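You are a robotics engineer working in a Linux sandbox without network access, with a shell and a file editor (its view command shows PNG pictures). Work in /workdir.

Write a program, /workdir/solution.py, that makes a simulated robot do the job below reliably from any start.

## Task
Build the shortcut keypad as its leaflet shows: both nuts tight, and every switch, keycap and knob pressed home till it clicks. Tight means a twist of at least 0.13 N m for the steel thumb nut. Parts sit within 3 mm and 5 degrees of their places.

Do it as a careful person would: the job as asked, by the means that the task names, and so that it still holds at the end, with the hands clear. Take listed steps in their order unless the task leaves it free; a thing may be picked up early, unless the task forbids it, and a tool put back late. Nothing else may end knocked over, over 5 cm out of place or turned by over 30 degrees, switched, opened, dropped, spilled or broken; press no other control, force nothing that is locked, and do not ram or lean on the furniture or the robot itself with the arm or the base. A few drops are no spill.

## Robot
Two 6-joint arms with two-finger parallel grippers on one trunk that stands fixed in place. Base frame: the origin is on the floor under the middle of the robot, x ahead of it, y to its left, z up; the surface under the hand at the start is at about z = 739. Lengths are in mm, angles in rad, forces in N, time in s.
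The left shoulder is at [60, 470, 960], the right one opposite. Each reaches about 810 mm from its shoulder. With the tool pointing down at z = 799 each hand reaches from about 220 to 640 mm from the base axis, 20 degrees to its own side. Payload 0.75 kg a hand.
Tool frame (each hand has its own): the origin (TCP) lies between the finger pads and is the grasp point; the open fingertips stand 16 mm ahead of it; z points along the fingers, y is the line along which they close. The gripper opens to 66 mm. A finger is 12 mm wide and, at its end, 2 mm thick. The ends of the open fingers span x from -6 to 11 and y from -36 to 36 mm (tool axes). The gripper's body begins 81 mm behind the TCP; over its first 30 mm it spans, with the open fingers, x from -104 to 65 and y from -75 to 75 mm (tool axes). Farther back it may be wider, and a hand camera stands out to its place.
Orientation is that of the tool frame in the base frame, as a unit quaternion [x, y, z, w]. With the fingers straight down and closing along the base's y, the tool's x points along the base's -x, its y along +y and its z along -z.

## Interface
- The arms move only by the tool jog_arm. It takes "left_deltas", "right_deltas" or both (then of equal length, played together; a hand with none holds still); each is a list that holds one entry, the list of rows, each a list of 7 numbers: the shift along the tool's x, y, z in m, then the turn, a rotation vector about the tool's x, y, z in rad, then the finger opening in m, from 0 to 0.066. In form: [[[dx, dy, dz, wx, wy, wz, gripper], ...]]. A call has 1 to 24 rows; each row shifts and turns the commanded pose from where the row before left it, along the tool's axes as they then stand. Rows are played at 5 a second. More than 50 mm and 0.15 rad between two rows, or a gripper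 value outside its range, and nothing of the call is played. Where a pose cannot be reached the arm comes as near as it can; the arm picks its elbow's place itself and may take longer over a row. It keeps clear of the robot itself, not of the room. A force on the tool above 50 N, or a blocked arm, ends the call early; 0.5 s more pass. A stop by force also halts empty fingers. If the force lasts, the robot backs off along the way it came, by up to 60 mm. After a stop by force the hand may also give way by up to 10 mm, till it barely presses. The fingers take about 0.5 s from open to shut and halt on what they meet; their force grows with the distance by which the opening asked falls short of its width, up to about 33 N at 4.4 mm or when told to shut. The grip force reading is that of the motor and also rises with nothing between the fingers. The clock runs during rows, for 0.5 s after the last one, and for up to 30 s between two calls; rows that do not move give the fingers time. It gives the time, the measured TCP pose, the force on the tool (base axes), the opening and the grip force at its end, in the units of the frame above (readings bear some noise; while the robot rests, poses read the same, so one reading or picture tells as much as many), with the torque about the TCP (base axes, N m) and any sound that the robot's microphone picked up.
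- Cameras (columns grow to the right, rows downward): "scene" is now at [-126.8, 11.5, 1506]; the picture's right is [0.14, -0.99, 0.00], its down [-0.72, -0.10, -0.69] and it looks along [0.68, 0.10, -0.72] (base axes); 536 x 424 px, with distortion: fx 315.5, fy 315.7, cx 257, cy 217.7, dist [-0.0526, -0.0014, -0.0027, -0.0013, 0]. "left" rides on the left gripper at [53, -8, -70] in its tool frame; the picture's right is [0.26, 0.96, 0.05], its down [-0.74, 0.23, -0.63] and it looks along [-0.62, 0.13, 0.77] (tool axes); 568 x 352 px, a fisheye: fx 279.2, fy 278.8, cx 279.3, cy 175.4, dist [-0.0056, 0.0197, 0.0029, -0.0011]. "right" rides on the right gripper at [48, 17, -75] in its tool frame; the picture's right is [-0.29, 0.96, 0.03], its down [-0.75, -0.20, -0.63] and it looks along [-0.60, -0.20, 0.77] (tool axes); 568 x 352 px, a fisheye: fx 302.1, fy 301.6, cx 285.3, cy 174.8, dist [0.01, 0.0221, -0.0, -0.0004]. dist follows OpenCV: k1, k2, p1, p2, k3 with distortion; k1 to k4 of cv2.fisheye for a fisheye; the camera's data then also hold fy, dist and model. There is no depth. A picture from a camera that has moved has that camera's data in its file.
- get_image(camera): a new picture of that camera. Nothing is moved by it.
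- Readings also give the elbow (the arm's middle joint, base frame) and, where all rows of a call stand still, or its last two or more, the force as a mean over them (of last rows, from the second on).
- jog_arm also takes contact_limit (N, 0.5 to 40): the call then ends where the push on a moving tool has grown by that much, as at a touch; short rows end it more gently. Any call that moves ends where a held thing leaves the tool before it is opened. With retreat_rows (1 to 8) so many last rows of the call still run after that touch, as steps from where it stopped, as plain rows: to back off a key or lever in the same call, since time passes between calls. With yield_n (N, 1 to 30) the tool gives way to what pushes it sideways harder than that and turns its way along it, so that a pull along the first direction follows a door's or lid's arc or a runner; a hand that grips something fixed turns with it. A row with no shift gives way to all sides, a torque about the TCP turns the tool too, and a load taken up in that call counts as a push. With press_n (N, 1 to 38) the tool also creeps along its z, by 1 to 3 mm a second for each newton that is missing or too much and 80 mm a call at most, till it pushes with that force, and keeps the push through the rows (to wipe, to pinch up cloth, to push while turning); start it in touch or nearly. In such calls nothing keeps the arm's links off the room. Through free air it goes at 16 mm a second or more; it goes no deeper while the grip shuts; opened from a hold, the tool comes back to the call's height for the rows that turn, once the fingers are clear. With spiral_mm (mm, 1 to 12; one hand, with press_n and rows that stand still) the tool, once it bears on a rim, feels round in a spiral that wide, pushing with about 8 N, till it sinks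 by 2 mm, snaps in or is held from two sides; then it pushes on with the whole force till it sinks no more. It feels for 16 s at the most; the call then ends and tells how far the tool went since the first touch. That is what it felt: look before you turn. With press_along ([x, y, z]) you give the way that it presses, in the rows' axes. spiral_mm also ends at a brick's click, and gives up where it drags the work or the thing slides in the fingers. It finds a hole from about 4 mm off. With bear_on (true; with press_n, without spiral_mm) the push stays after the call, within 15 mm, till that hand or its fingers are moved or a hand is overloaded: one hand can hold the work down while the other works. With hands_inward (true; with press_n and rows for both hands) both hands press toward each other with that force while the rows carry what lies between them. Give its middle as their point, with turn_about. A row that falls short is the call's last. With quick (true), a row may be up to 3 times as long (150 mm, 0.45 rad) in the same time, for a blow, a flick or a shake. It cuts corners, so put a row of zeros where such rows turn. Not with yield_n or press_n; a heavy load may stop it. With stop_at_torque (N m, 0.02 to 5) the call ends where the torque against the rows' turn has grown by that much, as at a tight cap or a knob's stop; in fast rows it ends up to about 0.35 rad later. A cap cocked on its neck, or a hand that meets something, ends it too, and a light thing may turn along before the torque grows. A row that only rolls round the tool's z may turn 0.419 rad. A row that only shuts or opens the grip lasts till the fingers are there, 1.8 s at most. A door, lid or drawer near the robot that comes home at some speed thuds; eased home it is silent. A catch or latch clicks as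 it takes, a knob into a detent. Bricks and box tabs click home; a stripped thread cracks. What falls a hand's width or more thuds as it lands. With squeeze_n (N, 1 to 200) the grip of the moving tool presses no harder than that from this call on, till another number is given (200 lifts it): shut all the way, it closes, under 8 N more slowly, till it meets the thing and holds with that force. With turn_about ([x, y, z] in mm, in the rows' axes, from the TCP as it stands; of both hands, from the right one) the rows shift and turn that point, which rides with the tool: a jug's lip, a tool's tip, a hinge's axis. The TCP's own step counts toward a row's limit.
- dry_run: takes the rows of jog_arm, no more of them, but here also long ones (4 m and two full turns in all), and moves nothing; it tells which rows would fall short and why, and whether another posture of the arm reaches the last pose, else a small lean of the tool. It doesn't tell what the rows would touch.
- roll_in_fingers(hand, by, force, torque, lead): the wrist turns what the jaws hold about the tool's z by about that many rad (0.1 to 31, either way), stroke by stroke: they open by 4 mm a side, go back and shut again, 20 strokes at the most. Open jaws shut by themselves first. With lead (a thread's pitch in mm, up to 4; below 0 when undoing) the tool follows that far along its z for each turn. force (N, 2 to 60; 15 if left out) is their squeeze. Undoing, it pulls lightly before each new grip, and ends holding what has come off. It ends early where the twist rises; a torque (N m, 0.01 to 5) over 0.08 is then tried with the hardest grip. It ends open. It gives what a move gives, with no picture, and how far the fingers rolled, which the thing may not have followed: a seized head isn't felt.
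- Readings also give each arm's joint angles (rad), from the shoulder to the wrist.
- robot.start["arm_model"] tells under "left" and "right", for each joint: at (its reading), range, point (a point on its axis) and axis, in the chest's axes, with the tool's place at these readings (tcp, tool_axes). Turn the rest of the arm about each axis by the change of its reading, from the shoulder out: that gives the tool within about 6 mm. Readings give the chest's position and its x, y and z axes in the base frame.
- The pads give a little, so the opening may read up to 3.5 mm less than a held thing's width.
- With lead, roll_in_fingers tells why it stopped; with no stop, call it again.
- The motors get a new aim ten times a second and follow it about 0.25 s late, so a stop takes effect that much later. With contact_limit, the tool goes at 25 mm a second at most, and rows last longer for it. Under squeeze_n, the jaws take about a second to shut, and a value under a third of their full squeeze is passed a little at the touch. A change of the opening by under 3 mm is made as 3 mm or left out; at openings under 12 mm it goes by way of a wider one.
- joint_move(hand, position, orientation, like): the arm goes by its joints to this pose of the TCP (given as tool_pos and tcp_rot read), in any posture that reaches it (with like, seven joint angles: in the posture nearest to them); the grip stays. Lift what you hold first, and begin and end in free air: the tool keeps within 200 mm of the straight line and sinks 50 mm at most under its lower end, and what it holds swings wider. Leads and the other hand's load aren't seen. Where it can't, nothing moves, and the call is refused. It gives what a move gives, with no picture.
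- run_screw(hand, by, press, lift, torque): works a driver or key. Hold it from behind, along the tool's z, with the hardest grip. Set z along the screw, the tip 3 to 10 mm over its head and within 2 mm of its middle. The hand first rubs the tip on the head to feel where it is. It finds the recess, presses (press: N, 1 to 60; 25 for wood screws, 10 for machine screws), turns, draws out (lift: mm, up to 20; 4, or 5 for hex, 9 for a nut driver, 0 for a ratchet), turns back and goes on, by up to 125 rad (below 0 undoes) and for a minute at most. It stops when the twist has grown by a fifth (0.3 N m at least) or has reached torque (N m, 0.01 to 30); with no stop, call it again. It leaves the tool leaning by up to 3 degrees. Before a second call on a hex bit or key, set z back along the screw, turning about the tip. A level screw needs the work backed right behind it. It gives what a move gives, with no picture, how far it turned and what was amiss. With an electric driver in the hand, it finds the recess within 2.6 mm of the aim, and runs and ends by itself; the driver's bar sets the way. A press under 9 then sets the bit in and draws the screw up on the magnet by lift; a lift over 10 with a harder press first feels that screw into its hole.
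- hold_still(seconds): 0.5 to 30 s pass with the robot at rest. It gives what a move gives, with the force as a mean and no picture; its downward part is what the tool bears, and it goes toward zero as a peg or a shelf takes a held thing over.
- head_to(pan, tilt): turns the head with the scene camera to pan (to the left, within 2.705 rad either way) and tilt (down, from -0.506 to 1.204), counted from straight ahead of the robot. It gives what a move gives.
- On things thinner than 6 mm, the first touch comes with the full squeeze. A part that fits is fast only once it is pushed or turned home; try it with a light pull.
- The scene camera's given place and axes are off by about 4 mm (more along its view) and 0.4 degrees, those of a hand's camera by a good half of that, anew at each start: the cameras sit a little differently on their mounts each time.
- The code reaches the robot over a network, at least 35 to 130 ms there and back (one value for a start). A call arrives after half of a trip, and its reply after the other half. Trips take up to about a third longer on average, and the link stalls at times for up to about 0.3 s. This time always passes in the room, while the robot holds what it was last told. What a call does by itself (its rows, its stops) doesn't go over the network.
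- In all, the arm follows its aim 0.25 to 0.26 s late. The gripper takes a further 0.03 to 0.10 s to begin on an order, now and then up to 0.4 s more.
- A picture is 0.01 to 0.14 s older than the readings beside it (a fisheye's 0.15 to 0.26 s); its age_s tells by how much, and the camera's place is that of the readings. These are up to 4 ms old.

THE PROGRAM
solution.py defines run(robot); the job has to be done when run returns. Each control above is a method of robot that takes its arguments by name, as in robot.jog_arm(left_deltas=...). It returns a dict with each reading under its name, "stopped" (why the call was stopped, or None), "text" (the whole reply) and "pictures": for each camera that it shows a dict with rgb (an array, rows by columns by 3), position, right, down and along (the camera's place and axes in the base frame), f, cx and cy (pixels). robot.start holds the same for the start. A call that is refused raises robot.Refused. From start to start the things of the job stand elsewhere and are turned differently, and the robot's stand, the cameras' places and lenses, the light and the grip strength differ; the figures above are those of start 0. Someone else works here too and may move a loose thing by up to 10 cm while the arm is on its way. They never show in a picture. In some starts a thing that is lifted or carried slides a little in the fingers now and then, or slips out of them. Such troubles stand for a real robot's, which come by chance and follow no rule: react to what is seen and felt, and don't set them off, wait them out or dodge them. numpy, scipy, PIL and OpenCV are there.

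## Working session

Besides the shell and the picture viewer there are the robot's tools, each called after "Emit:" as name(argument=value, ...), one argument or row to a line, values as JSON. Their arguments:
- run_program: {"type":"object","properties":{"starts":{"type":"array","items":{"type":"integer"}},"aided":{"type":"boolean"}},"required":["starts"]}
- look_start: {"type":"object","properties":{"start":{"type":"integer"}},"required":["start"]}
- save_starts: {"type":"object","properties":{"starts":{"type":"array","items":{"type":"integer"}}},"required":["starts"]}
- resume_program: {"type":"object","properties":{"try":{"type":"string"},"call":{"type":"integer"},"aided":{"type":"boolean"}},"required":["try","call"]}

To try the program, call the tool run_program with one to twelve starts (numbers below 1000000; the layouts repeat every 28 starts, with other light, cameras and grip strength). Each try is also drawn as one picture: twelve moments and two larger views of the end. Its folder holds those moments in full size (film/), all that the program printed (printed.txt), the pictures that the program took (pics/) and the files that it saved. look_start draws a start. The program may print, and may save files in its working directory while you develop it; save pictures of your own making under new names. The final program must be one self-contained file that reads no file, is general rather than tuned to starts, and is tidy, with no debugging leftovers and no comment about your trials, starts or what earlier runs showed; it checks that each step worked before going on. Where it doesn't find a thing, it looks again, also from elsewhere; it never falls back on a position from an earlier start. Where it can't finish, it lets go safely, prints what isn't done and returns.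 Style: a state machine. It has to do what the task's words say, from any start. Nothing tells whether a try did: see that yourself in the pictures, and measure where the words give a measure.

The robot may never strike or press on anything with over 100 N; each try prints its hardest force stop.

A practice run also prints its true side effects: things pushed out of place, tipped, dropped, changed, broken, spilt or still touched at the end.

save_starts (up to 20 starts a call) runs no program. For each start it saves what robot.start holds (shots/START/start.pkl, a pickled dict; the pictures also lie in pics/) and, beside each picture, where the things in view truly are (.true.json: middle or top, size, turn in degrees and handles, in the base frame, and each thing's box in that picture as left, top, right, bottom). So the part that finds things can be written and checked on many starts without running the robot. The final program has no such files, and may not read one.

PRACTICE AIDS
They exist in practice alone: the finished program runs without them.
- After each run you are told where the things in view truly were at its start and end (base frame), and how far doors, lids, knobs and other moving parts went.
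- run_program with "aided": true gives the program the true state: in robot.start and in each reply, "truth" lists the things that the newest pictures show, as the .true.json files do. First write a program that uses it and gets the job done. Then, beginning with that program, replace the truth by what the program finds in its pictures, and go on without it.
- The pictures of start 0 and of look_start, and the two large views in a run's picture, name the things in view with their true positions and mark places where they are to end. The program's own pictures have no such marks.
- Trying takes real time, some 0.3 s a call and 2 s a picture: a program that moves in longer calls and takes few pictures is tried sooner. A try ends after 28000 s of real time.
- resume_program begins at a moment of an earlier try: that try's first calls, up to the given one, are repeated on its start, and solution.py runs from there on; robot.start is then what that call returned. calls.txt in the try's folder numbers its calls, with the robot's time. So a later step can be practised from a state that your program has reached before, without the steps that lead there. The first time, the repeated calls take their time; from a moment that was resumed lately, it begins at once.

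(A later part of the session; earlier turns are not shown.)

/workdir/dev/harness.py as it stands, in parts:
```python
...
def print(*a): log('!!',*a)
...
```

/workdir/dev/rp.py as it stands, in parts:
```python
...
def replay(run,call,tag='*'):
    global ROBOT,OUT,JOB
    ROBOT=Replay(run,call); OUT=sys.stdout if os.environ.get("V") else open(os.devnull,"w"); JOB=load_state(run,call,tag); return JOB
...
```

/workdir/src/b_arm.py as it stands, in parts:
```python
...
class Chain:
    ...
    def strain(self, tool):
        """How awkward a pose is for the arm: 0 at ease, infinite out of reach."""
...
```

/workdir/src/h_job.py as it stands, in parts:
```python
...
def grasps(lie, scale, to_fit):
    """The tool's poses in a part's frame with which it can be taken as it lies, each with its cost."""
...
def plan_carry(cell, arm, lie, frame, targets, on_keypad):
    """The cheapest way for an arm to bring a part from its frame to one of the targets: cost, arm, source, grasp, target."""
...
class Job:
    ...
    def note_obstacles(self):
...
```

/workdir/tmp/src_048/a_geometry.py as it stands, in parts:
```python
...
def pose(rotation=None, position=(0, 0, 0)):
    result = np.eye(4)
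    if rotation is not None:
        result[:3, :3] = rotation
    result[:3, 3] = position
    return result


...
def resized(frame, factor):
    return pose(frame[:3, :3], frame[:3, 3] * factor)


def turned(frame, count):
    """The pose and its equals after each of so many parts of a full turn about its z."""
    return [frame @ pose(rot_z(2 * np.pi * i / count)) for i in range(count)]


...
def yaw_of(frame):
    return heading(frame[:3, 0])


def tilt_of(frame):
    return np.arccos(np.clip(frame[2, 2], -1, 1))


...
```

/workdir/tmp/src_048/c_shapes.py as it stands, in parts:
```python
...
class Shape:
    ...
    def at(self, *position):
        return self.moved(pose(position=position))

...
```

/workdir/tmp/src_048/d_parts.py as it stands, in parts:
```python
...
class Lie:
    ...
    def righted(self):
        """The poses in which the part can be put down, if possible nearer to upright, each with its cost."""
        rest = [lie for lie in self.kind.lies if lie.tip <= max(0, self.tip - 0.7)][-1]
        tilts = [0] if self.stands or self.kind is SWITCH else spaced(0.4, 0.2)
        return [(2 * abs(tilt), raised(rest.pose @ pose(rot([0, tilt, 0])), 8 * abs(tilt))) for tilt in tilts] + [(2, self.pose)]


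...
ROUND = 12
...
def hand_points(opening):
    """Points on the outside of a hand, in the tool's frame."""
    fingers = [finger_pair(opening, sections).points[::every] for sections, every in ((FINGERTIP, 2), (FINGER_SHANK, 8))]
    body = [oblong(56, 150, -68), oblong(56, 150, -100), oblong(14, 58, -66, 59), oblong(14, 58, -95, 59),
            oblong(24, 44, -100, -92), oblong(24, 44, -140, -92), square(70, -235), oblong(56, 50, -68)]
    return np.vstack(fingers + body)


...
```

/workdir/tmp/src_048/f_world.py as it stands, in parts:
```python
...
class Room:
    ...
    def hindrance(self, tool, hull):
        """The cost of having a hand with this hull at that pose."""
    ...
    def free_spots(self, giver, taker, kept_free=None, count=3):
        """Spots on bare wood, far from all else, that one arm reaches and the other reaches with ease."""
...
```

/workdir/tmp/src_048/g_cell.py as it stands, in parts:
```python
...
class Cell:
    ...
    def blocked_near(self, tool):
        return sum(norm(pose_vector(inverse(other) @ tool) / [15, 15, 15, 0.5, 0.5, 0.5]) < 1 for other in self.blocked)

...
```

```bash
cd /workdir && cat dev/w.sh; dev/w.sh 048_start42 660 935 | cut -c1-170 | head -120
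```

```text
#!/bin/bash
# w.sh run from to [grep -v]
awk -v a=$2 -v b=$3 '$1>=a && $1<=b' /workdir/runs/$1/out.txt | sed 's/  */ /g; s/ cpu[0-9]*//; s/\[ /[/g; s/ t[0-9]* / /' | grep -v "${4:-CARRY\|PICK\|move }" | cut -c1-120
662 inspect switch 0.69 tip0.0 [284. 76.3 2.5] col2 0.37
662 PLAN left direct lean 0.00 at [286. 73. 757.] hind 0.00
669 gap 13.6
673 at [-0.8 0.3 47.8 -1.4 1. 0.9] | orange ke 400 18 z47 yaw-2 tilt4
675 at [-0.5 0.4 31.3 -0.5 0.3 -0.2] | orange ke 400 18 z31 yaw-3 tilt3
675 SEAT switch 2
677 at [-2.6 0.4 21.1 -0.4 0.9 -0.2] | orange ke 402 18 z21 yaw-3 tilt2
679 at [0.2 0.2 17.8 -0.4 -0.1 -0.2] | orange ke 399 18 z18 yaw-3 tilt2
679 PRESS switch 2
680 press 8 [0.3 -0.1 17.3 -0.4 -0.1 -0.1] [4.0, -4.4, 10.9]
681 press 14 [0.2 0.1 17. -0.4 0.1 -0.1] [7.1, -9.2, 19.8]
682 press 20 [0.2 0.2 16.7 -0.3 0.2 -0.1] [3.9, -4.6, 24.3]
683 >> heard: snap
683 press 26 [0.2 0.2 15.9 -0.3 0.2 -0.1] [0.3, 0.1, 28.6]
684 press 1.0 [0.3 -0.1 16.4 -0.3 0.2 -0.1] [-6.6, 7.6, 6.4]
686 CHECK switch 2
686 sits [-1.1 -0.7 15.9 -0.5 0.6 -90.1] | orange ke 399 18 z17 yaw-3 tilt0
686 FIND switch 3
690 inspect switch 0.74 tip0.0 [561. 15.9 0.7] col3 0.27
690 PLAN left direct lean -0.60 at [556. 27. 753.] hind 0.01
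701 gap 12.6
706 at [0.3 0.8 48.4 -0.5 1.5 0.8] | yellow ke 399 -6 z44 yaw-91 tilt7
708 fit part s0.64 v0.57 m3.6 [-1. 0.2 -6.7 1.4 2. 0.4]
708 at [-0. -0.7 30.5 1.2 2.1 0.3] | yellow ke 399 -5 z27 yaw-92 tilt6
708 SEAT switch 3
710 at [-3.1 0.1 23.7 1.5 4.4 -0.3] | yellow ke 401 -6 z20 yaw-92 tilt7
713 fit keypad s0.69 v0.81 m3.1 [0.9 1.4 0.1 -0. -0. -0.1]
713 at [0.7 0.1 22.9 0.7 -1.3 -1. ] | yellow ke 399 -6 z17 yaw-93 tilt19
716 fit part s0.49 v0.24 m3.9 [2.3 -6.3 7.3 19.5 0.4 -0.3]
716 at [1.9 -3.4 25.3 20.7 -0.2 -0.5] | yellow ke 400 -7 z18 yaw-92 tilt19
719 fit part s0.40 v0.25 m1.9 [0.6 0.1 7.2 1.6 1.4 -0.9]
719 fit keypad s0.69 v0.77 m4.1 [2.1 1. 0. -0. -0. 0.2]
719 at [1.2 -5. 28.6 23.7 2.3 -1. ] | yellow ke 402 -9 z17 yaw-91 tilt21
722 fit part s0.40 v0.26 m1.4 [0.2 0.5 2. 1.7 0.9 0.2]
722 fit part s0.43 v0.24 m1.0 [-0.4 0.4 1.9 1.7 5.6 -0.9]
722 fit keypad s0.67 v0.77 m3.4 [1.7 0.9 0.1 -0. -0. 0.1]
722 at [0.5 -5. 29. 26.8 8.9 -0.5] | yellow ke 403 -10 z18 yaw-90 tilt21
727 fit part s0.23 v0.28 m4.0 [0.9 4.7 16.5 0.4 1.4 -0.1]
727 fit part s0.48 v0.30 m2.7 [2.1 -2.2 6.2 -8.3 -7.8 0.6]
727 fit keypad s0.65 v0.77 m4.0 [2.2 0.7 -0.1 0. -0. 0.1]
727 at [4.6 -6.8 32.6 21.1 1.1 -1.1] | yellow ke 401 -15 z21 yaw-91 tilt20
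730 fit part s0.55 v0.25 m2.9 [0.2 -3.8 -8.3 -0.4 -0.4 -0.3]
730 fit keypad s0.64 v0.71 m5.1 [2.4 1.8 0.1 0. -0. -0.2]
730 at [2.2 -6. 24.3 22.6 2.6 -0.8] | orange ke 405 9 z18 yaw-2 tilt0
733 fit keypad s0.27 v0.68 m6.9 [3.2 2.4 0.7 0. -0.1 -0.1]
733 at [1.9 -6.3 22.9 25.5 4.5 -1. ] | orange ke 407 2 z18 yaw-2 tilt0
736 fit keypad s0.22 v0.66 m6.9 [2.9 2.7 0.6 0. -0. -0.5]
736 at [2.2 -5.6 21.8 29.5 6.1 -0.4] | orange ke 410 -5 z17 yaw-2 tilt0
739 fit part s0.29 v0.59 m8.3 [0.5 3.1 27.1 3.9 -1. 0.5]
739 fit part s0.44 v0.88 m5.7 [-2.8 -10.3 6.8 8.5 -4.5 -3.7]
739 fit keypad s0.21 v0.56 m6.5 [2.5 2.7 0.8 0. -0. -0.5]
739 fit keypad s0.63 v0.53 m2.6 [8.5 4.1 -0.1 0. -0.1 0.2]
739 at [-0.4 -16.5 18.4 40.8 4.3 -6.1] | orange ke 414 -13 z18 yaw-1 tilt0
744 fit part s0.31 v0.90 m2.3 [-1.7 -5. -7.9 -0.3 -0.6 -0. ]
744 fit part s0.38 v0.94 m4.0 [-5.5 8.5 9.2 1.8 2.3 -2.7]
744 fit keypad s0.21 v0.55 m8.3 [-2.6 4.8 0.8 0.1 0. -0.7]
744 fit keypad s0.26 v0.55 m2.3 [-3.1 7.5 -0. 0. -0. 0.6]
744 !! switch 3: the keypad is not where it was
744 RECOVER switch 3
752 fit keypad s0.35 v0.98 m2.6 [-2.1 9.3 -0. 0. 0. 1.3]
752 fit keypad s0.59 v0.97 m4.7 [22. 10.2 -0.2 0. -0. 0.8]
752 FIND switch 3
752 SURVEY switch 3
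803 parts 13 of 39 missing ['switch 3'] worst 0.67 scale 0.978
803 FIND switch 3
803 SURVEY switch 3
857 parts 14 of 46 missing [] worst 0.96 scale 0.978
857 FIND switch 3
863 inspect switch 0.40 tip0.0 [421.7 -54.7 25. ] col3 0.93
863 PLAN right direct lean -0.00 at [425. -53. 780.] hind 0.01
865 fit part s0.42 v1.00 m0.8 [1.9 -1.2 -7.7 0. 0. -0.3]
867 fit part s0.42 v1.00 m0.9 [1.5 -0.5 -4.8 -0. 0. 0.4]
869 fit part s0.44 v1.00 m0.9 [0.4 -0.2 -1.5 0. -0. 0.3]
871 gap 14.3
874 fit part s0.40 v0.67 m3.6 [0.3 2.6 0.4 -3.6 0.4 -0.3]
874 at [-0.1 1. 44. -3.4 -5.8 6.5] | yellow ke 421 -59 z40 yaw-4 tilt27
876 fit part s0.55 v0.65 m2.9 [-0.4 0.9 2.6 -1.9 -0.8 -0.9]
876 at [0.5 -0.5 30. -2. -0.7 -0.6] | yellow ke 423 -58 z27 yaw-7 tilt22
876 SEAT switch 3
878 fit part s0.45 v0.63 m1.6 [-2.7 0.6 6.7 0.1 -0. 0.1]
878 at [-1.1 -3.4 24.8 -2.6 -0.6 -0. ] | yellow ke 426 -59 z22 yaw-7 tilt23
880 at [-1. 1. 22.2 0.1 -0.2 -0.6] | yellow ke 421 -59 z19 yaw-7 tilt21
880 PRESS switch 3
881 press 8 [-1.1 0.7 22.3 -0. -0.1 -0.6] [-1.0, -1.1, 10.9]
882 press 14 [-1. 0.7 22.1 0.1 -0.2 -0.6] [7.2, 8.8, 17.1]
883 press 20 [-0.8 0.2 20.9 -0.1 -0.4 -0.1] [10.0, 13.4, 23.4]
884 press 26 [-0.8 0.1 20.9 -0.1 -0.4 0.1] [1.6, 1.9, 24.8]
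885 press 1.0 [-0.6 0.3 20.8 0.1 -0.2 0.3] [-9.5, -11.7, 3.9]
887 CHECK switch 3
891 fit part s0.36 v1.00 m0.9 [0.6 4.1 -8.2 -0.2 -0.3 -0.6]
891 fit part s0.42 v1.00 m1.1 [0.3 0.6 2.4 -0.5 -0.3 0.4]
891 sits [-0.1 0.8 19.9 -0.5 -0.3 0.4] | yellow ke 422 -59 z15 yaw-17 tilt57
891 PUSH_HOME switch 3
898 press 8 [0.1 -0.9 19.9 -0.5 0.8 -179.8] [5.8, 5.8, 13.5]
899 press 14 [0.1 -0.9 19.9 -0.5 0.8 -179.8] [4.2, 5.2, 18.4]
900 press 20 [0.1 -0.9 19.9 -0.5 0.8 -179.8] [4.7, 5.0, 23.9]
901 press 26 [0.1 -0.9 19.9 -0.5 0.8 -179.8] [1.9, 2.2, 29.0]
902 press 30 [0.1 -0.9 19.9 -0.5 0.8 -179.8] [-0.7, 0.5, 31.7]
903 press 34 [0.1 -0.9 19.9 -0.5 0.8 -179.8] [-6.6, -6.1, 29.8]
904 press 38 [0.1 -0.9 19.9 -0.5 0.8 -179.8] [10.3, 10.1, 40.8]
905 press 42 [0.1 -0.9 19.9 -0.5 0.8 -179.8] [7.4, 7.4, 43.8]
906 press 1.0 [0.1 -0.9 19.9 -0.5 0.8 -179.8] [-0.5, 0.0, 10.9]
907 !! switch 3: it did not click
907 RECOVER switch 3
913 !! SKIP switch 3
913 FIND switch 4
918 inspect switch 0.62 tip0.0 [455.4 254.1 -0.4] col4 0.55
918 PLAN left via [291. -44.] lean 0.10 at [455. 252. 756.] hind 0.02
928 gap 12.9
929 SET_DOWN switch 4
931 at [-89.6 -329. -733.5 -2.2 2.2 88.8] | red key s 292 -45 z13 yaw119 tilt0
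```

```bash
cd /workdir && cat dev/zm.py dev/show.py dev/where.py dev/calls.py dev/rec.py | head -150
```

```text
# zm.py run name mm cols calls... : zoom on the true place of a thing
exec(open('/workdir/dev/rp.py').read())
run,name,mm,cols=sys.argv[1],sys.argv[2],float(sys.argv[3]),int(sys.argv[4]); C=calls_of(run); ims=[]
want=[n for a in sys.argv[5:] for n in range(int(a.split('-')[0]),int(a.split('-')[-1])+1) if n in C and C[n][0]=='get_image']
S=sorted((int(f.split('state_')[1].split('_')[0]) for f in glob.glob(f'/workdir/runs/{run}/dbg/state_*')))
for n in want:
    j=replay(run,max(s for s in S if s<=max(n,S[1])))
    if ',' in name: p=np.array(list(map(float,name.split(','))))
    else: p=np.array(min(((abs(k-n+0.5),t['centre']) for k in C for t in C[k][2].get('truth') or [] if name in t['name']))[1])
    v=view_at(j,n); q=apply(inverse(v.camera),p); z=unit(q); up=v.camera[:3,:3].T@UP; x=unit(np.cross(z,up)); 
    im,_=v.flatten(pose(np.stack([x,np.cross(z,x),z],1),q),(110,110),mm/220); im=np.ascontiguousarray((255*(im/255)**0.7).clip(0,255).astype(np.uint8))
    cv2.putText(im,str(n),(2,12),0,0.45,(255,255,0)); ims.append(im)
save('m.png',grid(ims,cols))
# usage: show.py run cols scale [crop x,y,r] n1 n2 ... | a-b  : pictures by call number with fits drawn
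import sys; sys.path.insert(0,'/workdir/dev')
from lib import *
run,cols,k=sys.argv[1],int(sys.argv[2]),float(sys.argv[3]); args=sys.argv[4:]; crop=None; plain='plain' in args; args=[a for a in args if a!='plain']
if ',' in args[0]: crop=list(map(float,args.pop(0).split(',')))
want=set()
for a in args: want|=set(range(int(a.split('-')[0]),int(a.split('-')[-1])+1))
P={};F={}
for name,kw,r in load_rec(run,False):
    if name=='get_image' and r['n'] in want: P[r['n']]=(kw['camera'],cv2.imdecode(r['pictures'][kw['camera']]['png'],1))
    if name=='fit' and kw['n'] in want and not plain: F.setdefault(kw['n'],[]).append((kw,r))
ims=[]
for n,(cam,rgb) in sorted(P.items()):
    dots=[]
    for kw,(u,h) in F.get(n,[]): dots+=[(u[h>0.4],(0,255,0)),(u[h<=0.4],(255,0,0))]
    if cam=='scene': rgb=cv2.resize(rgb,(568,449))[50:402][::-1,::-1]; dots=[]
    c,r=((284,176),(284,176)) if crop is None else ((568-crop[0],352-crop[1]),(crop[2],crop[-1]))
    ims.append(zoom(rgb,c,r,k,text=f'{n} {cam} '+' '.join('%s %.2f'%(kw['name'],kw['s']) for kw,_ in F.get(n,[])),dots=dots))
save('m.png',grid(ims,cols)); print(sorted(P))
# where.py run : things whose true place jumps between pictures
import sys; sys.path.insert(0,'/workdir/dev')
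from lib import *
last=None; run,name=sys.argv[1:3]
for n,kw,r in load_rec(run,False):
    if isinstance(r,dict) and r.get('truth'):
        N=r['n']; s=[(t['name'],[int(v) for v in t['centre']],int(t['yaw']),int(t['tilt'])) for t in r['truth'] if name in t['name']]
        if s and (last is None or len(s)!=len(last) or max(np.abs(np.subtract(a[1],b[1])).max() for a,b in zip(s,last))>float((sys.argv+[8])[3])): print(N,s); last=s
print('last truth',N)
import sys; sys.path.insert(0,'/workdir/dev')
from lib import *
run,rg=sys.argv[1:3]; a,b=map(int,rg.split('-'))
for n,kw,r in load_rec(run,False):
    if isinstance(r,dict) and a<=r['n']<=b:
        B=next((t for t in r.get('truth') or [] if t['name']=='keypad base'),None); B=B and (B['centre'],B['yaw'],B['tilt'])
        if n=='get_image': p=r['pictures'][kw['camera']]; print(r['n'],'pic',np.round(p['position'],1),p.get('age_s'),B)
        elif n=='jog_arm':
            s=list(kw)[0].split('_')[0]; rows=np.array(kw[s+'_deltas'][0]); print(r['n'],'t',r['t'],s,len(rows),'rows',(rows[:,:6].sum(0)*1e3).round(1),'->',r[s+'_tool_pos'],r[s+'_contact_force'],r[s+'_finger_gap'],B)
# ---- dev recorder
import pickle, os, time, sys
np.set_printoptions(precision=2,suppress=True,linewidth=220)
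class Rec:
    def __init__(s,robot):
        s.r=robot; s.start=robot.start; s.Refused=robot.Refused; s.n=0; s.f=open('rec.pkl','wb'); s.put('start',{},robot.start); s.truth=robot.start.get('truth'); s.t=0
    def put(s,name,kw,r):
        if isinstance(r,dict):
            r=dict(r); r['n']=s.n; r['pictures']={k:{**{a:b for a,b in c.items() if a!='rgb'},'png':cv2.imencode('.png',c['rgb'],[cv2.IMWRITE_PNG_COMPRESSION,1])[1]} for k,c in r.get('pictures',{}).items()}
        pickle.dump((name,kw,r),s.f); s.f.flush()
    def __getattr__(s,name):
        if name.startswith('__'): raise AttributeError(name)
        def f(**kw):
            s.n+=1
            try: r=getattr(s.r,name)(**kw)
            except s.Refused as e:
                s.put(name,kw,'refused: %s'%e); raise
            s.put(name,kw,r); s.t=r.get('t',s.t)
            if r.get('truth'): s.truth=r['truth']
            if name!='get_image' and extra(r) and globals().get('OUT'): log('   >>',extra(r))
            return r
        return f
def extra(r):
    keep=[l for l in r['text'].split('\n') if not l.startswith(('t:','left_','right_','chest','head pan','left joints','right joints','stops so far'))]
    return ' | '.join(keep)
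```

```bash
cd /workdir && python3 dev/show.py 048_start42 4 2.2 284,150,75,60 696-720; python3 dev/calls.py 048_start42 696-716
```

```text
[697, 706, 708, 710, 713, 716, 719]
696 t 1130.4 left 6 rows [-17.5   1.5  18.6  -1.4  -9.5  -5. ] -> [556.9, 19.5, 755.1] [-7.0, 5.6, 3.7] 27.9 ([414.0, -30.0, 744.0], -91.0, 0)
697 pic [569.2  23.8 846.2] 0.186 ([414.0, -30.0, 744.0], -91.0, 0)
698 t 1131.6 left 2 rows [ 25.1  -6.8 -21.1  18.8  42.7   9.3] -> [557.6, 19.5, 755.6] [-0.5, 0.5, -4.3] 27.9 ([414.0, -30.0, 744.0], -91.0, 0)
699 t 1132.7 left 2 rows [0.4 0.  0.2 0.5 2.6 3.5] -> [558.5, 19.6, 755.9] [2.8, -1.9, -4.5] 27.9 ([414.0, -30.0, 744.0], -91.0, 0)
700 t 1133.7 left 2 rows [ 0.1  0.5 -0.4 -3.5 -1.1  1. ] -> [558.7, 18.1, 758.0] [-2.9, 1.0, -3.6] 27.9 ([414.0, -30.0, 744.0], -91.0, 0)
701 t 1134.8 left 1 rows [0. 0. 0. 0. 0. 0.] -> [559.3, 17.2, 758.7] [11.1, -8.1, -0.3] 12.6 ([414.0, -30.0, 744.0], -91.0, 0)
702 t 1136.4 left 5 rows [ 12.7   0.4 -19.9  -4.9  -5.6  -1.8] -> [559.0, 17.4, 784.2] [13.5, -9.5, -6.4] 12.6 ([414.0, -30.0, 744.0], -91.0, 0)
703 t 1141.3 left 21 rows [  74.    38.   -45.4  -47.8 -169.7 2390. ] -> [479.2, 4.0, 816.5] [8.6, -9.8, -4.3] 12.6 ([414.0, -30.0, 744.0], -91.0, 0)
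704 t 1146.2 left 21 rows [ -13.4  -74.5  -17.   -63.6  198.2 2595.4] -> [392.0, -8.1, 812.3] [-4.0, 8.6, 2.3] 12.6 ([414.0, -30.0, 744.0], -91.0, 0)
705 t 1148.2 left 7 rows [-19.    1.6   4.7  26.4  23.1 365. ] -> [380.2, -11.3, 801.6] [0.1, 1.2, 3.2] 12.6 ([414.0, -30.0, 744.0], -91.0, 0)
706 pic [384.    5.1 891.8] 0.187 ([414.0, -30.0, 744.0], -91.0, 0)
707 t 1150.2 left 5 rows [ -9.6  -5.   16.3 -11.6 -27.8   5.4] -> [380.9, -10.2, 784.9] [0.6, -2.7, 2.5] 12.6 ([414.0, -30.0, 744.0], -91.0, 0)
708 pic [387.1   6.4 875. ] 0.192 ([414.0, -30.0, 744.0], -91.0, 0)
709 t 1153.4 left 11 rows [-6.7  0.1 11.3  2.1 15.4 10. ] -> [383.1, -10.9, 778.1] [-5.0, 6.1, 10.1] 12.6 ([414.0, -30.0, 744.0], -91.0, 0)
710 pic [387.8   6.5 868.4] 0.202 ([414.0, -30.0, 744.0], -91.0, 0)
711 t 1156.2 left 9 rows [ -0.9  -1.6  -4.3  -1.4 -15.   -7.9] -> [380.5, -11.2, 778.6] [1.0, -2.9, 5.4] 4.4 ([415.0, -31.0, 744.0], -92.0, 0)
712 t 1161.0 left 21 rows [ 1.9  0.7 -2.1 -3.6  3.8 -0.5] -> [380.6, -11.1, 778.6] [-2.9, 6.6, 4.9] 4.4 ([415.0, -31.0, 744.0], -92.0, 0)
713 pic [386.3   6.4 868.6] 0.201 ([415.0, -31.0, 744.0], -92.0, 0)
714 t 1163.8 left 9 rows [ -1.6  -2.5   0.9   1.7   4.2 -12.3] -> [380.6, -10.9, 778.6] [-0.7, -2.3, 6.5] 4.4 ([415.0, -30.0, 744.0], -92.0, 0)
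715 t 1168.7 left 21 rows [ 2.   1.5 -1.9 -3.3  4.9 -0.7] -> [380.8, -11.4, 778.4] [-0.7, 1.8, 5.7] 4.4 ([415.0, -31.0, 744.0], -92.0, 0)
716 pic [385.3   7.1 868.4] 0.2 ([415.0, -31.0, 744.0], -92.0, 0)
```

View /workdir/tmp/m.png

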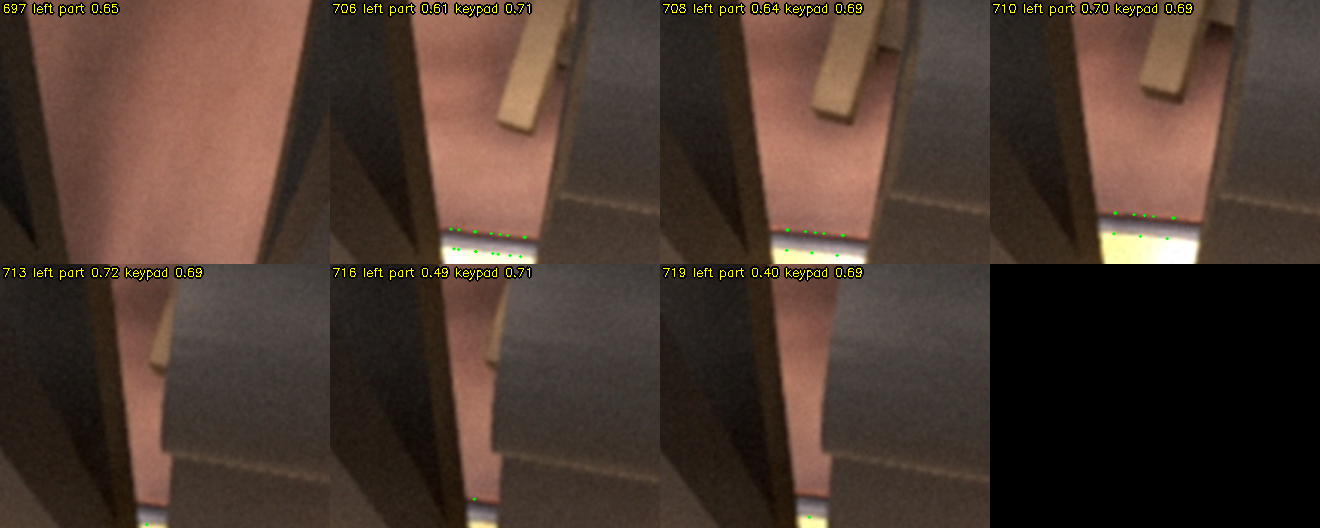

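```bash
cd /workdir && python3 dev/show.py 048_start42 4 2.2 284,225,75,60 692-714; python3 dev/calls.py 048_start42 690-696; grep -B3 -A3 ' gap 1[1-4]' runs/048_start4*/out.txt | grep -c gap
```

```text
[693, 695, 697, 706, 708, 710, 713]
690 pic [466.   50.1 867.5] 0.201 ([414.0, -30.0, 744.0], -91.0, 0)
691 t 1124.5 left 21 rows [  -30.6     3.6   -15.6   178.5    70.3 -2348.2] -> [554.5, 18.7, 817.6] [15.3, -11.4, -2.7] 27.9 ([414.0, -30.0, 744.0], -91.0, 0)
692 t 1126.5 left 7 rows [ -33.8    3.1   34.5  -31.8   -3.1 -373.4] -> [557.8, 20.2, 800.4] [-0.9, 0.5, 3.2] 27.9 ([414.0, -30.0, 744.0], -91.0, 0)
693 pic [569.5  25.1 891.5] 0.209 ([414.0, -30.0, 744.0], -91.0, 0)
694 t 1128.4 left 5 rows [-4.4  2.3 17.1  5.  12.7  7.6] -> [559.5, 17.8, 781.1] [-5.0, 4.5, 3.7] 27.9 ([414.0, -30.0, 744.0], -91.0, 0)
695 pic [570.8  22.7 872.2] 0.198 ([414.0, -30.0, 744.0], -91.0, 0)
696 t 1130.4 left 6 rows [-17.5   1.5  18.6  -1.4  -9.5  -5. ] -> [556.9, 19.5, 755.1] [-7.0, 5.6, 3.7] 27.9 ([414.0, -30.0, 744.0], -91.0, 0)
194
```

View /workdir/tmp/m.png

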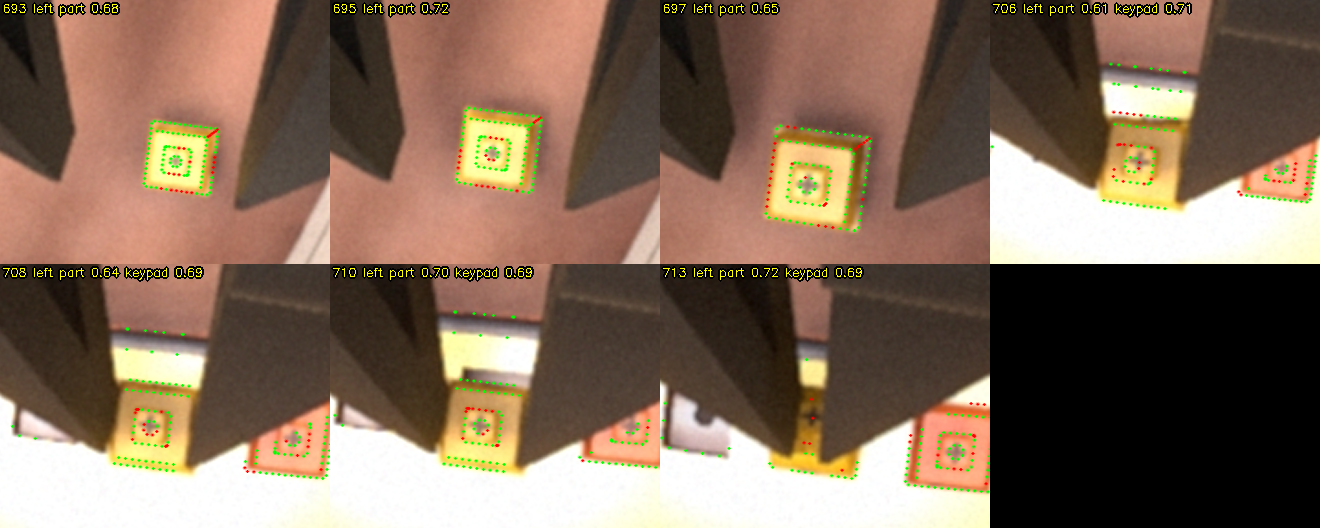

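```bash
cd /workdir && dev/w.sh 048_start42 1000 1530 "CARRY\|PICK\|move \|FIND\|fit keypad\|press" | head -120
```

```text
1001 sits [0.3 -0.1 18.4 0. -0.3 0.1] | green key 423 -106 z18 yaw-89 tilt0
1001 PUSH_HOME switch 5
1010 >> heard: snap
1017 inspect switch 0.73 tip0.0 [363.6 248. 0.6] col6 0.39
1017 PLAN left via [291. -44.] lean 0.10 at [363. 250. 756.] hind 0.00
1026 gap 12.9
1027 >> stopped in row 5 (left hand): the held thing left the tool; the commanded pose is now the measured one
1027 !! switch 6: the left arm was stopped: stopped in row 5 (left hand): the held thing left the tool; the commanded po
1027 RECOVER switch 6
1035 SURVEY switch 6
1086 parts 9 of 50 missing ['switch 6'] worst 0.32 scale 0.978
1086 SURVEY switch 6
1138 parts 9 of 53 missing ['switch 6'] worst 0.40 scale 0.978
1138 SURVEY switch 6
1190 parts 9 of 60 missing ['switch 6'] worst 0.39 scale 0.978
1190 SURVEY switch 6
1245 parts 10 of 64 missing [] worst 0.85 scale 0.978
1245 !! SKIP switch 6
1251 inspect switch 0.66 tip1.8 [385.4 -384.3 1.3] col7 0.47
1251 PLAN right via [373. -380.] lean 0.50 at [384. -388. 753.] hind 0.02
1261 gap 13.9
1262 SET_DOWN switch 7
1264 at [390.7 -353.8 -617.1 -50.6 -1.1 73.3] | white key 367 -386 z10 yaw119 tilt34
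1273 inspect switch 0.88 tip1.8 [359.6 -387.5 0.4] col7 -0.08
1277 inspect switch 0.81 tip1.8 [359.9 -387.9 0.8] col7 0.05
1277 PLAN right via [376. -378.] lean -0.00 at [363. -386. 751.] hind 0.00
1284 gap 14.3
1285 SET_DOWN switch 7
1287 at [706.8 -357.1 129.5 -86.7 -1.2 -18.7] | white key 366 -387 z12 yaw119 tilt101
1292 unsettled [0.02 0.61 0.52 0. ]
1298 inspect switch 0.86 tip1.8 [368.8 -382.3 0.4] col7 -0.03
1302 inspect switch 0.78 tip1.8 [369.1 -382.3 -0.2] col7 0.16
1302 PLAN right via [376. -378.] lean -0.00 at [372. -380. 751.] hind 0.00
1309 gap 13.9
1310 SET_DOWN switch 7
1312 at [706.6 -356.7 129.4 -87.1 -0.5 -19. ] | white key 366 -388 z13 yaw120 tilt101
1321 inspect switch 0.87 tip1.8 [368. -381.6 0.1] col7 -0.07
1325 inspect switch 0.85 tip1.8 [367.6 -381. 1.1] col7 0.03
1325 PLAN right via [376. -378.] lean -0.00 at [371. -379. 751.] hind 0.00
1332 gap 13.9
1333 SET_DOWN switch 7
1335 at [706.4 -357.6 129.4 -87.2 -0.7 -19. ] | white key 367 -387 z13 yaw119 tilt101
1344 inspect switch 0.85 tip1.8 [368.6 -382.7 -0.7] col7 -0.00
1348 inspect switch 0.82 tip1.8 [368.1 -382.7 1.3] col7 0.09
1348 PLAN right via [376. -378.] lean -0.00 at [371. -381. 751.] hind 0.00
1356 gap 13.9
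1357 SET_DOWN switch 7
1359 at [707. -357.4 129.7 -87.1 -1.2 -19.8] | white key 367 -387 z12 yaw119 tilt101
1369 inspect switch 0.87 tip1.8 [368.6 -382.9 0.3] col7 -0.05
1373 inspect switch 0.85 tip1.8 [368.5 -382.8 1.3] col7 0.00
1373 PLAN right via [376. -378.] lean -0.00 at [372. -381. 751.] hind 0.00
1380 gap 13.9
1381 SET_DOWN switch 7
1383 at [706.7 -357.8 129.4 -87.3 -1.4 -19.2] | white key 367 -387 z12 yaw119 tilt101
1392 inspect switch 0.86 tip1.8 [370. -381.6 -0.2] col7 -0.04
1396 inspect switch 0.83 tip1.8 [369.7 -381. 1. ] col7 0.06
1396 PLAN right via [376. -378.] lean -0.00 at [373. -379. 751.] hind 0.00
1410 unsettled [0.4 -1.07 -0.09 0. ]
1411 gap 14.3
1412 SET_DOWN switch 7
1414 fit part s0.41 v0.63 m1.1 [-0.8 0.5 -0.2 -0.7 -1. 0.2]
1414 at [705.9 -358. 129.1 -87.5 -0.3 -19.4] | white key 367 -387 z13 yaw119 tilt101
1424 inspect switch 0.88 tip1.8 [368.5 -381.8 0.3] col7 -0.06
1428 inspect switch 0.83 tip1.8 [368.5 -381.7 0.9] col7 0.06
1428 PLAN right via [376. -378.] lean -0.00 at [372. -380. 751.] hind 0.00
1435 gap 13.9
1436 SET_DOWN switch 7
1438 at [706.1 -357.5 129.5 -87.3 -0.7 -19.1] | white key 367 -387 z12 yaw120 tilt101
1443 unsettled [0.52 0.09 0.71 -0. ]
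1449 inspect switch 0.89 tip1.8 [367.9 -382.8 -0. ] col7 -0.10
1453 inspect switch 0.82 tip1.8 [367.6 -382.9 1.1] col7 0.11
1453 PLAN right via [376. -378.] lean -0.00 at [371. -381. 751.] hind 0.00
1461 gap 13.9
1462 SET_DOWN switch 7
1464 fit part s0.49 v0.61 m1.2 [-0.7 0.5 0.8 -0.9 -0.4 -0.4]
1464 at [706.2 -357.4 129.5 -87.9 -0.4 -20.3] | white key 366 -387 z12 yaw121 tilt101
1469 unsettled [0.73 0. 0.32 -0. ]
1475 inspect switch 0.90 tip1.8 [366.5 -382.7 -0.2] col7 -0.11
1479 inspect switch 0.82 tip1.8 [366.5 -382.5 1.7] col7 0.08
1479 PLAN right via [376. -378.] lean -0.00 at [370. -381. 751.] hind 0.00
1486 gap 13.9
1487 SET_DOWN switch 7
1489 at [706.2 -358.1 130. -87.2 -0.6 -19.8] | white key 367 -386 z12 yaw120 tilt101
1499 inspect switch 0.84 tip1.8 [368.2 -382.6 -0.1] col7 0.01
1503 inspect switch 0.82 tip1.8 [368. -382.3 0.6] col7 0.06
1503 PLAN right via [376. -378.] lean -0.00 at [371. -380. 751.] hind 0.00
1511 gap 13.9
1512 SET_DOWN switch 7
1514 fit part s0.48 v0.58 m1.0 [-2.1 0.4 0.7 -0.1 -0.3 0.5]
1514 at [705.7 -358.2 129.1 -86.8 0.6 -19.6] | white key 367 -387 z13 yaw120 tilt101
1524 inspect switch 0.86 tip1.8 [366.5 -382.7 1.3] col7 -0.03
1524 !! SKIP switch 7
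1528 inspect keycap 0.68 tip0.0 [424.8 -243.2 -2.4] col1 0.62
1528 PLAN right direct lean -0.10 at [428. -239. 749.] hind 0.00
```

```bash
cd /workdir && cat dev/rp.py; cat dev/sd.py; cat dev/gp.py | head -40; python3 dev/calls.py 048_start42 1261-1271
```

```text
# offline replay: feeds recorded replies to a saved job state (valid while the calls' kinds stay the same)
exec(open('/workdir/dev/off.py').read())
for _f in ('rec','harness'): exec(compile(open(f'/workdir/dev/{_f}.py').read(),_f,'exec'))
class Done(Exception): pass
_RECS={}
def calls_of(run):
    if run not in _RECS: _RECS.clear(); _RECS[run]={r['n']:(n,kw,r) for n,kw,r in load_rec(run,False) if isinstance(r,dict)}
    return _RECS[run]
class Replay:
    class Refused(Exception): pass
    def __init__(s,run,n): s.C=calls_of(run); s.n=n; s.t=0; s.truth=None; s.fits=[]
    def put(s,name,kw,r): s.fits.append((kw,r))
    def __getattr__(s,name):
        if name.startswith('__'): raise AttributeError(name)
        def f(**kw):
            s.n+=1; n,_,r=s.C[s.n]
            if n!=name: raise Done((s.n,n,name))
            s.t=r.get('t',s.t); s.truth=r.get('truth') or s.truth
            return {**r,'pictures':{k:{**c,'rgb':cv2.imdecode(c['png'],1)} for k,c in r['pictures'].items()}}
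        return f
def replay(run,call,tag='*'):
    global ROBOT,OUT,JOB
    ROBOT=Replay(run,call); OUT=sys.stdout if os.environ.get("V") else open(os.devnull,"w"); JOB=load_state(run,call,tag); return JOB
def view_at(job,n):
    C=ROBOT.C; arm=next(a for a in job.cell.arms if a.side==C[n][1]['camera']); m=max(k for k in C if k<n and C[k][0]=='jog_arm')
    arm.note(C[m][2]); ROBOT.n=n-1; return job.cell.look(arm)
def states(run,tag): return sorted(int(f.split('_')[-1-len(tag.split('_'))]) for f in glob.glob(f'/workdir/runs/{run}/dbg/state_*[0-9]_{tag}.pkl'))
def survey_views(run,k=0):
    a=states(run,'SURVEY')[k]; b=min(n for n in states(run,'CHOOSE') if n>a); j=replay(run,b,'CHOOSE'); C=ROBOT.C
    V=[]
    for n in range(a+1,b+1):
        if C[n][0]=='get_image': V.append(view_at(j,n)); V[-1].n=n
    return j,V
def upgrade(j):
    r=j.room
    if getattr(r,'modem',None) is None: r.note_leaflet(r.leaflet,r.leaflet_width)
    return j
exec(open('/workdir/dev/rp.py').read())
import re
for pat in sys.argv[1:]:
  for d in sorted(glob.glob('/workdir/runs/'+pat)):
    run=d.split('/')[-1]; L=open(d+'/out.txt').read().split('\n')
    for i,l in enumerate(L):
        if 'SET_DOWN switch' in l:
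            n=int(l.split()[0]); C=calls_of(run); res=next((x for x in L[i:] if 'inspect' in x),'')
            side='left' if 'left_deltas' in C[n+1][1] else 'right'; o=[]
            ks=[k for k in range(n+1,n+9) if k in C and C[k][0]=='jog_arm']
            for side in ('left','right'):
              op=[k for k in ks if side+'_deltas' in C[k][1] and len(C[k][1][side+'_deltas'][0])==1]
              if op: break
            if not op: continue
            k=op[0]; p=np.array(C[k][2][side+'_tool_pos'])
            for m in (k-2,k-1,k,k+1):
                ts=[t for t in C[m][2].get('truth') or [] if 'key switch' in t['name'] and norm(np.array(t['centre'][:2])-p[:2])<35]
                o.append('%s F%.0f %s'%((np.array(C[m][2][side+'_tool_pos'])-p).round(1),C[m][2][side+'_contact_force'][2],ts and (ts[0]['centre'][2],ts[0]['tilt'])))
            builtins.print(run[2:],k,' | '.join(o[:3]).replace('  ',' '),o[3].split()[-1],' '.join(res.split()[3:6]))
exec(open('/workdir/dev/rp.py').read())
import re
for pat in sys.argv[1:]:
  for d in sorted(glob.glob('/workdir/runs/'+pat)):
    run=d.split('/')[-1]; L=open(d+'/out.txt').read().split('\n'); C=calls_of(run)
    T={t['name']:t for k in C for t in C[k][2].get('truth') or []}
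    s=C[0][2]['truth'][0]['size'][0]/236; est=re.findall(r'scale ([\d.]+)','\n'.join(L)); o=[]
    j=replay(run,states(run,'CHOOSE')[-1],'CHOOSE')
    for i,l in enumerate(L):
        if re.search('PICK switch \d',l):
            g=next((x.split()[-1] for x in L[i:] if ' gap ' in x or '!!' in x),''); z=next(re.search(r'\[(.*?)\]',x).group(1).split()[2] for x in L[i::-1] if 'inspect' in x)
            lean=re.search(r'lean (\S+)',L[i-1]).group(1)
            if g[0].isdigit(): o.append('%.1f(%s,%.1f)'%(7.8+(15.65-(float(g)+1.0)/s)/0.577,z,float(lean)))
    builtins.print(run[2:],'%.3f'%s,est[:2],'%.3f'%j.cell.estimate.scale,' '.join(o))
1261 t 2175.0 right 1 rows [0. 0. 0. 0. 0. 0.] -> [382.6, -387.5, 752.2] [0.9, 0.6, 2.6] 13.9 ([438.0, -82.0, 744.0], -90.0, 0)
1262 t 2176.6 right 5 rows [-17.2  -3.2 -28.3  18.5  -6.8 -15.9] -> [382.0, -387.5, 776.2] [6.7, 0.2, -7.0] 13.9 ([438.0, -82.0, 744.0], -90.0, 0)
1263 t 2181.1 right 19 rows [ -52.4    4.6   13.7 -103.5 1107.8  729.5] -> [378.7, -381.7, 762.4] [-8.2, -3.0, 3.2] 13.9 ([438.0, -82.0, 744.0], -90.0, 0)
1264 pic [ 376.5 -366.9  849.7] 0.234 ([438.0, -82.0, 744.0], -90.0, 0)
1265 t 2182.8 right 4 rows [ -3.1  -0.2  13.9 -19.3 -22.5 -12.7] -> [379.1, -381.5, 750.5] [2.4, 1.0, 2.7] 13.9 ([438.0, -82.0, 744.0], -90.0, 0)
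1266 t 2185.2 right 9 rows [-4.2  0.4  4.1  6.4  1.4  2.9] -> [377.7, -382.3, 748.5] [-0.1, -1.6, 11.2] 13.9 ([438.0, -82.0, 744.0], -90.0, 0)
1267 t 2186.2 right 2 rows [  5.8  -1.1 -17.9   6.6 -26.8  -0.2] -> [377.5, -382.3, 749.4] [3.8, 1.2, -6.6] 13.9 ([438.0, -82.0, 744.0], -90.0, 0)
1268 t 2187.3 right 1 rows [0. 0. 0. 0. 0. 0.] -> [377.6, -381.9, 749.9] [5.3, 2.2, -6.1] 21.1 ([438.0, -82.0, 744.0], -90.0, 0)
1269 t 2189.1 right 6 rows [ 23.2   2.1 -26.5  -3.3   5.9   0.6] -> [377.1, -382.3, 785.8] [9.0, 3.6, -4.8] 21.1 ([438.0, -82.0, 744.0], -90.0, 0)
1270 t 2191.8 right 10 rows [  12.     2.8  -27.7 -236.6 -511.4  738.5] -> [382.9, -376.3, 819.3] [7.6, 2.7, -3.7] 66.0 ([438.0, -82.0, 744.0], -90.0, 0)
1271 pic [ 342.5 -353.5  895.2] 0.244 ([438.0, -82.0, 744.0], -90.0, 0)
```

```bash
cd /workdir && cat > tmp/t1.py <<'E'
exec(open('/workdir/dev/rp.py').read())
j=replay('048_start42',1277,'PLAN'); cell=j.cell; kind=j.step.kind
m=j.sighting.matches[kind]; lie,frame=m.lie,m.frame
j.thing=cell.part; j.note_obstacles()
builtins.print(lie.tip,frame[:3,3],yaw_of(frame))
arm=cell.arms[1]
spots=j.room.free_spots(arm,arm,None); builtins.print(spots)
for cost,rest in lie.righted():
    T=[(cost,at@resized(rest,cell.estimate.scale)) for spot in spots for at in turned(pose(position=spot),ROUND)]
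    c,_,s,g,t=plan_carry(cell,arm,lie,frame,T,False)
    builtins.print(cost,c,tilt_of(rest))
    for tool in (s@g,t@g): builtins.print('  ',np.arcsin(-tool[2,0]),arm.chain.strain(tool),j.room.hindrance(tool,hand_points(28)),cell.blocked_near(tool))
E
python3 tmp/t1.py; python3 dev/sd.py '048*' '047*' '046*' 2>&1 | cut -c1-200
```

```text
1.8 [ 359.94 -387.92  731.59] -2.6258135747250253
[array([ 368.75, -382.5 ,  730.78]), array([ 391.25, -376.25,  730.78]), array([ 411.25, -367.5 ,  730.78])]
0 2.7272196509653805 0.63
   0.6995725284416828 0.05496292138327638 0.09254550805769313 0
   -0.2416431765473367 0.02486179378363391 0.0 0
2 2.016426100753586 1.8
   -0.0003949043563488129 0.004898826102545118 0.0 0
   4.67079645895672e-18 0.004744547365400484 0.0 0
8_start42 264 [-0.5 0.2 -0.8] F7 (738.0, 1) | [ 0. -0.3 -0.3] F-5 (739.0, 1) | [0. 0. 0.] F-4 (738.0, 0) 0) switch 0.64 tip0.0
8_start42 291 [-0.5 1.7 -0.7] F-6 (738.0, 1) | [-0.4 0. -0.8] F-5 (738.0, 0) | [0. 0. 0.] F-4 (737.0, 113) 101) switch 0.70 tip1.8
8_start42 936 [-0.4 -1.5 2.1] F-5 (741.0, 3) | [-0.1 -0.6 1.1] F2 (740.0, 3) | [0. 0. 0.] F2 (738.0, 0) 0) switch 0.82 tip0.0
8_start42 1268 [ 0.1 -0.4 -1.4] F11 (738.0, 36) | [-0.1 -0.4 -0.5] F-7 (739.0, 36) | [0. 0. 0.] F-6 (737.0, 111) 101) switch 0.88 tip1.8
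8_start42 1293 [ 0.1 -1.4 -0.1] F-5 (738.0, 103) | [ 0.3 -1.4 -0.1] F-5 (738.0, 103) | [0. 0. 0.] F-4 (737.0, 101) 101) switch 0.86 tip1.8
8_start42 1316 [ 0.3 0.1 -0.6] F14 (737.0, 102) | [-0.1 0. -0.1] F-6 (738.0, 102) | [0. 0. 0.] F-5 (737.0, 101) 101) switch 0.87 tip1.8
8_start42 1339 [ 0.5 0.1 -0.9] F18 (737.0, 102) | [-0.3 -0.1 -0.2] F-5 (738.0, 102) | [0. 0. 0.] F-5 (737.0, 101) 101) switch 0.85 tip1.8
8_start42 1364 [-2.7 -0.8 -1.5] F-6 (737.0, 101) | [-1.7 -1.1 -1. ] F-5 (738.0, 102) | [0. 0. 0.] F-4 (737.0, 101) 101) switch 0.87 tip1.8
8_start42 1387 [ 0.3 -0.1 -0.9] F20 (737.0, 103) | [0. 0. 0.] F-5 (738.0, 103) | [0. 0. 0.] F-3 (737.0, 101) 101) switch 0.86 tip1.8
8_start42 1419 [-1.6 0.2 -0.3] F-6 (738.0, 102) | [0. 0. 0.] F-4 (738.0, 102) | [0. 0. 0.] F-4 (737.0, 101) 101) switch 0.88 tip1.8
8_start42 1444 [-0.1 -0.1 -0.3] F-6 (737.0, 102) | [-0.1 -0.1 -0.3] F-6 (737.0, 102) | [0. 0. 0.] F-4 (737.0, 101) 101) switch 0.89 tip1.8
8_start42 1470 [-1.4 -1.5 -0.5] F-5 (737.0, 101) | [-0.8 -0.6 -0.1] F-4 (737.0, 101) | [0. 0. 0.] F-4 (737.0, 101) 101) switch 0.90 tip1.8
8_start42 1494 [-1.6 -0.5 0. ] F-4 (737.0, 101) | [-0.2 0.2 0. ] F-4 (737.0, 101) | [0. 0. 0.] F-5 (737.0, 101) 101) switch 0.84 tip1.8
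8_start42 1519 [-2.4 -0.7 0. ] F-5 (737.0, 101) | [-1.1 -0.1 0. ] F-4 (737.0, 101) | [0. 0. 0.] F-4 (737.0, 101) 101) switch 0.86 tip1.8
8_start43 995 [ 0.9 -0.4 -2.3] F10 (739.0, 2) | [ 0.5 -0.4 -1.7] F-6 (739.0, 2) | [0. 0. 0.] F-6 (739.0, 0) 0) switch 0.66 tip0.0
Traceback (most recent call last):
  File "/workdir/dev/sd.py", line 18, in <module>
    o.append('%s F%.0f %s'%((np.array(C[m][2][side+'_tool_pos'])-p).round(1),C[m][2][side+'_contact_force'][2],ts and (ts[0]['centre'][2],ts[0]['tilt'])))
                                      ~~~~~~~^^^^^^^^^^^^^^^^^^
KeyError: 'left_tool_pos'
```

```bash
cd /workdir && cat >> tmp/t1.py <<'E'
hull=hand_points(28); sc=cell.estimate.scale; src=frame@resized(lie.pose,sc)
rest=lie.righted()[0][1]
T=[at@resized(rest,sc) for spot in spots for at in turned(pose(position=spot),ROUND)]
for h,g in grasps(lie,sc,False)[:32]:
    tool=src@g
    p=[(arm.chain.strain(t@g)+j.room.hindrance(t@g,hull),np.arcsin(-(t@g)[2,0])) for t in T]
    builtins.print('%.1f'%np.arcsin(-tool[2,0]),'%.2f %.2f'%(arm.chain.strain(tool),j.room.hindrance(tool,hull)),np.round(min(p),2))
E
python3 tmp/t1.py | tail -32
```

```text
-0.7 inf 1.09 [0.04 0.47]
-0.6 inf 0.28 [0.05 0.57]
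-0.5 inf 0.02 [0.05 0.67]
-0.4 inf 0.01 [0.05 0.77]
-0.3 inf 0.00 [0.05 0.87]
-0.2 inf 0.00 [3.01 0.97]
-0.1 inf 0.00 [13.38  1.07]
0.0 inf 0.00 [23.6   1.17]
0.1 inf 0.00 [33.73  1.27]
0.2 inf 0.00 [43.07  1.37]
0.3 inf 0.00 [52.06  1.47]
0.4 inf 0.00 [ inf 1.57]
0.5 inf 0.00 [ inf 1.47]
0.6 inf 0.00 [ inf 1.37]
0.7 inf 0.00 [ inf 1.27]
0.8 inf 0.00 [ inf 1.17]
-0.7 0.00 0.00 [  inf -1.27]
-0.6 0.00 0.00 [  inf -1.37]
-0.5 0.00 0.00 [  inf -1.47]
-0.4 0.00 0.00 [112.69  -1.57]
-0.3 0.00 0.00 [96.73 -1.47]
-0.2 0.00 0.00 [84.43 -1.37]
-0.1 0.00 0.00 [70.43 -1.27]
-0.0 0.00 0.00 [55.69 -1.17]
0.1 0.01 0.00 [40.41 -1.07]
0.2 inf 0.00 [24.76 -0.97]
0.3 inf 0.00 [ 8.88 -0.87]
0.4 inf 0.00 [ 0.01 -0.77]
0.5 inf 0.00 [ 0.   -0.67]
0.6 inf 0.03 [ 0.   -0.57]
0.7 inf 0.06 [ 0.   -0.47]
0.8 inf 0.10 [ 0.   -0.37]
```

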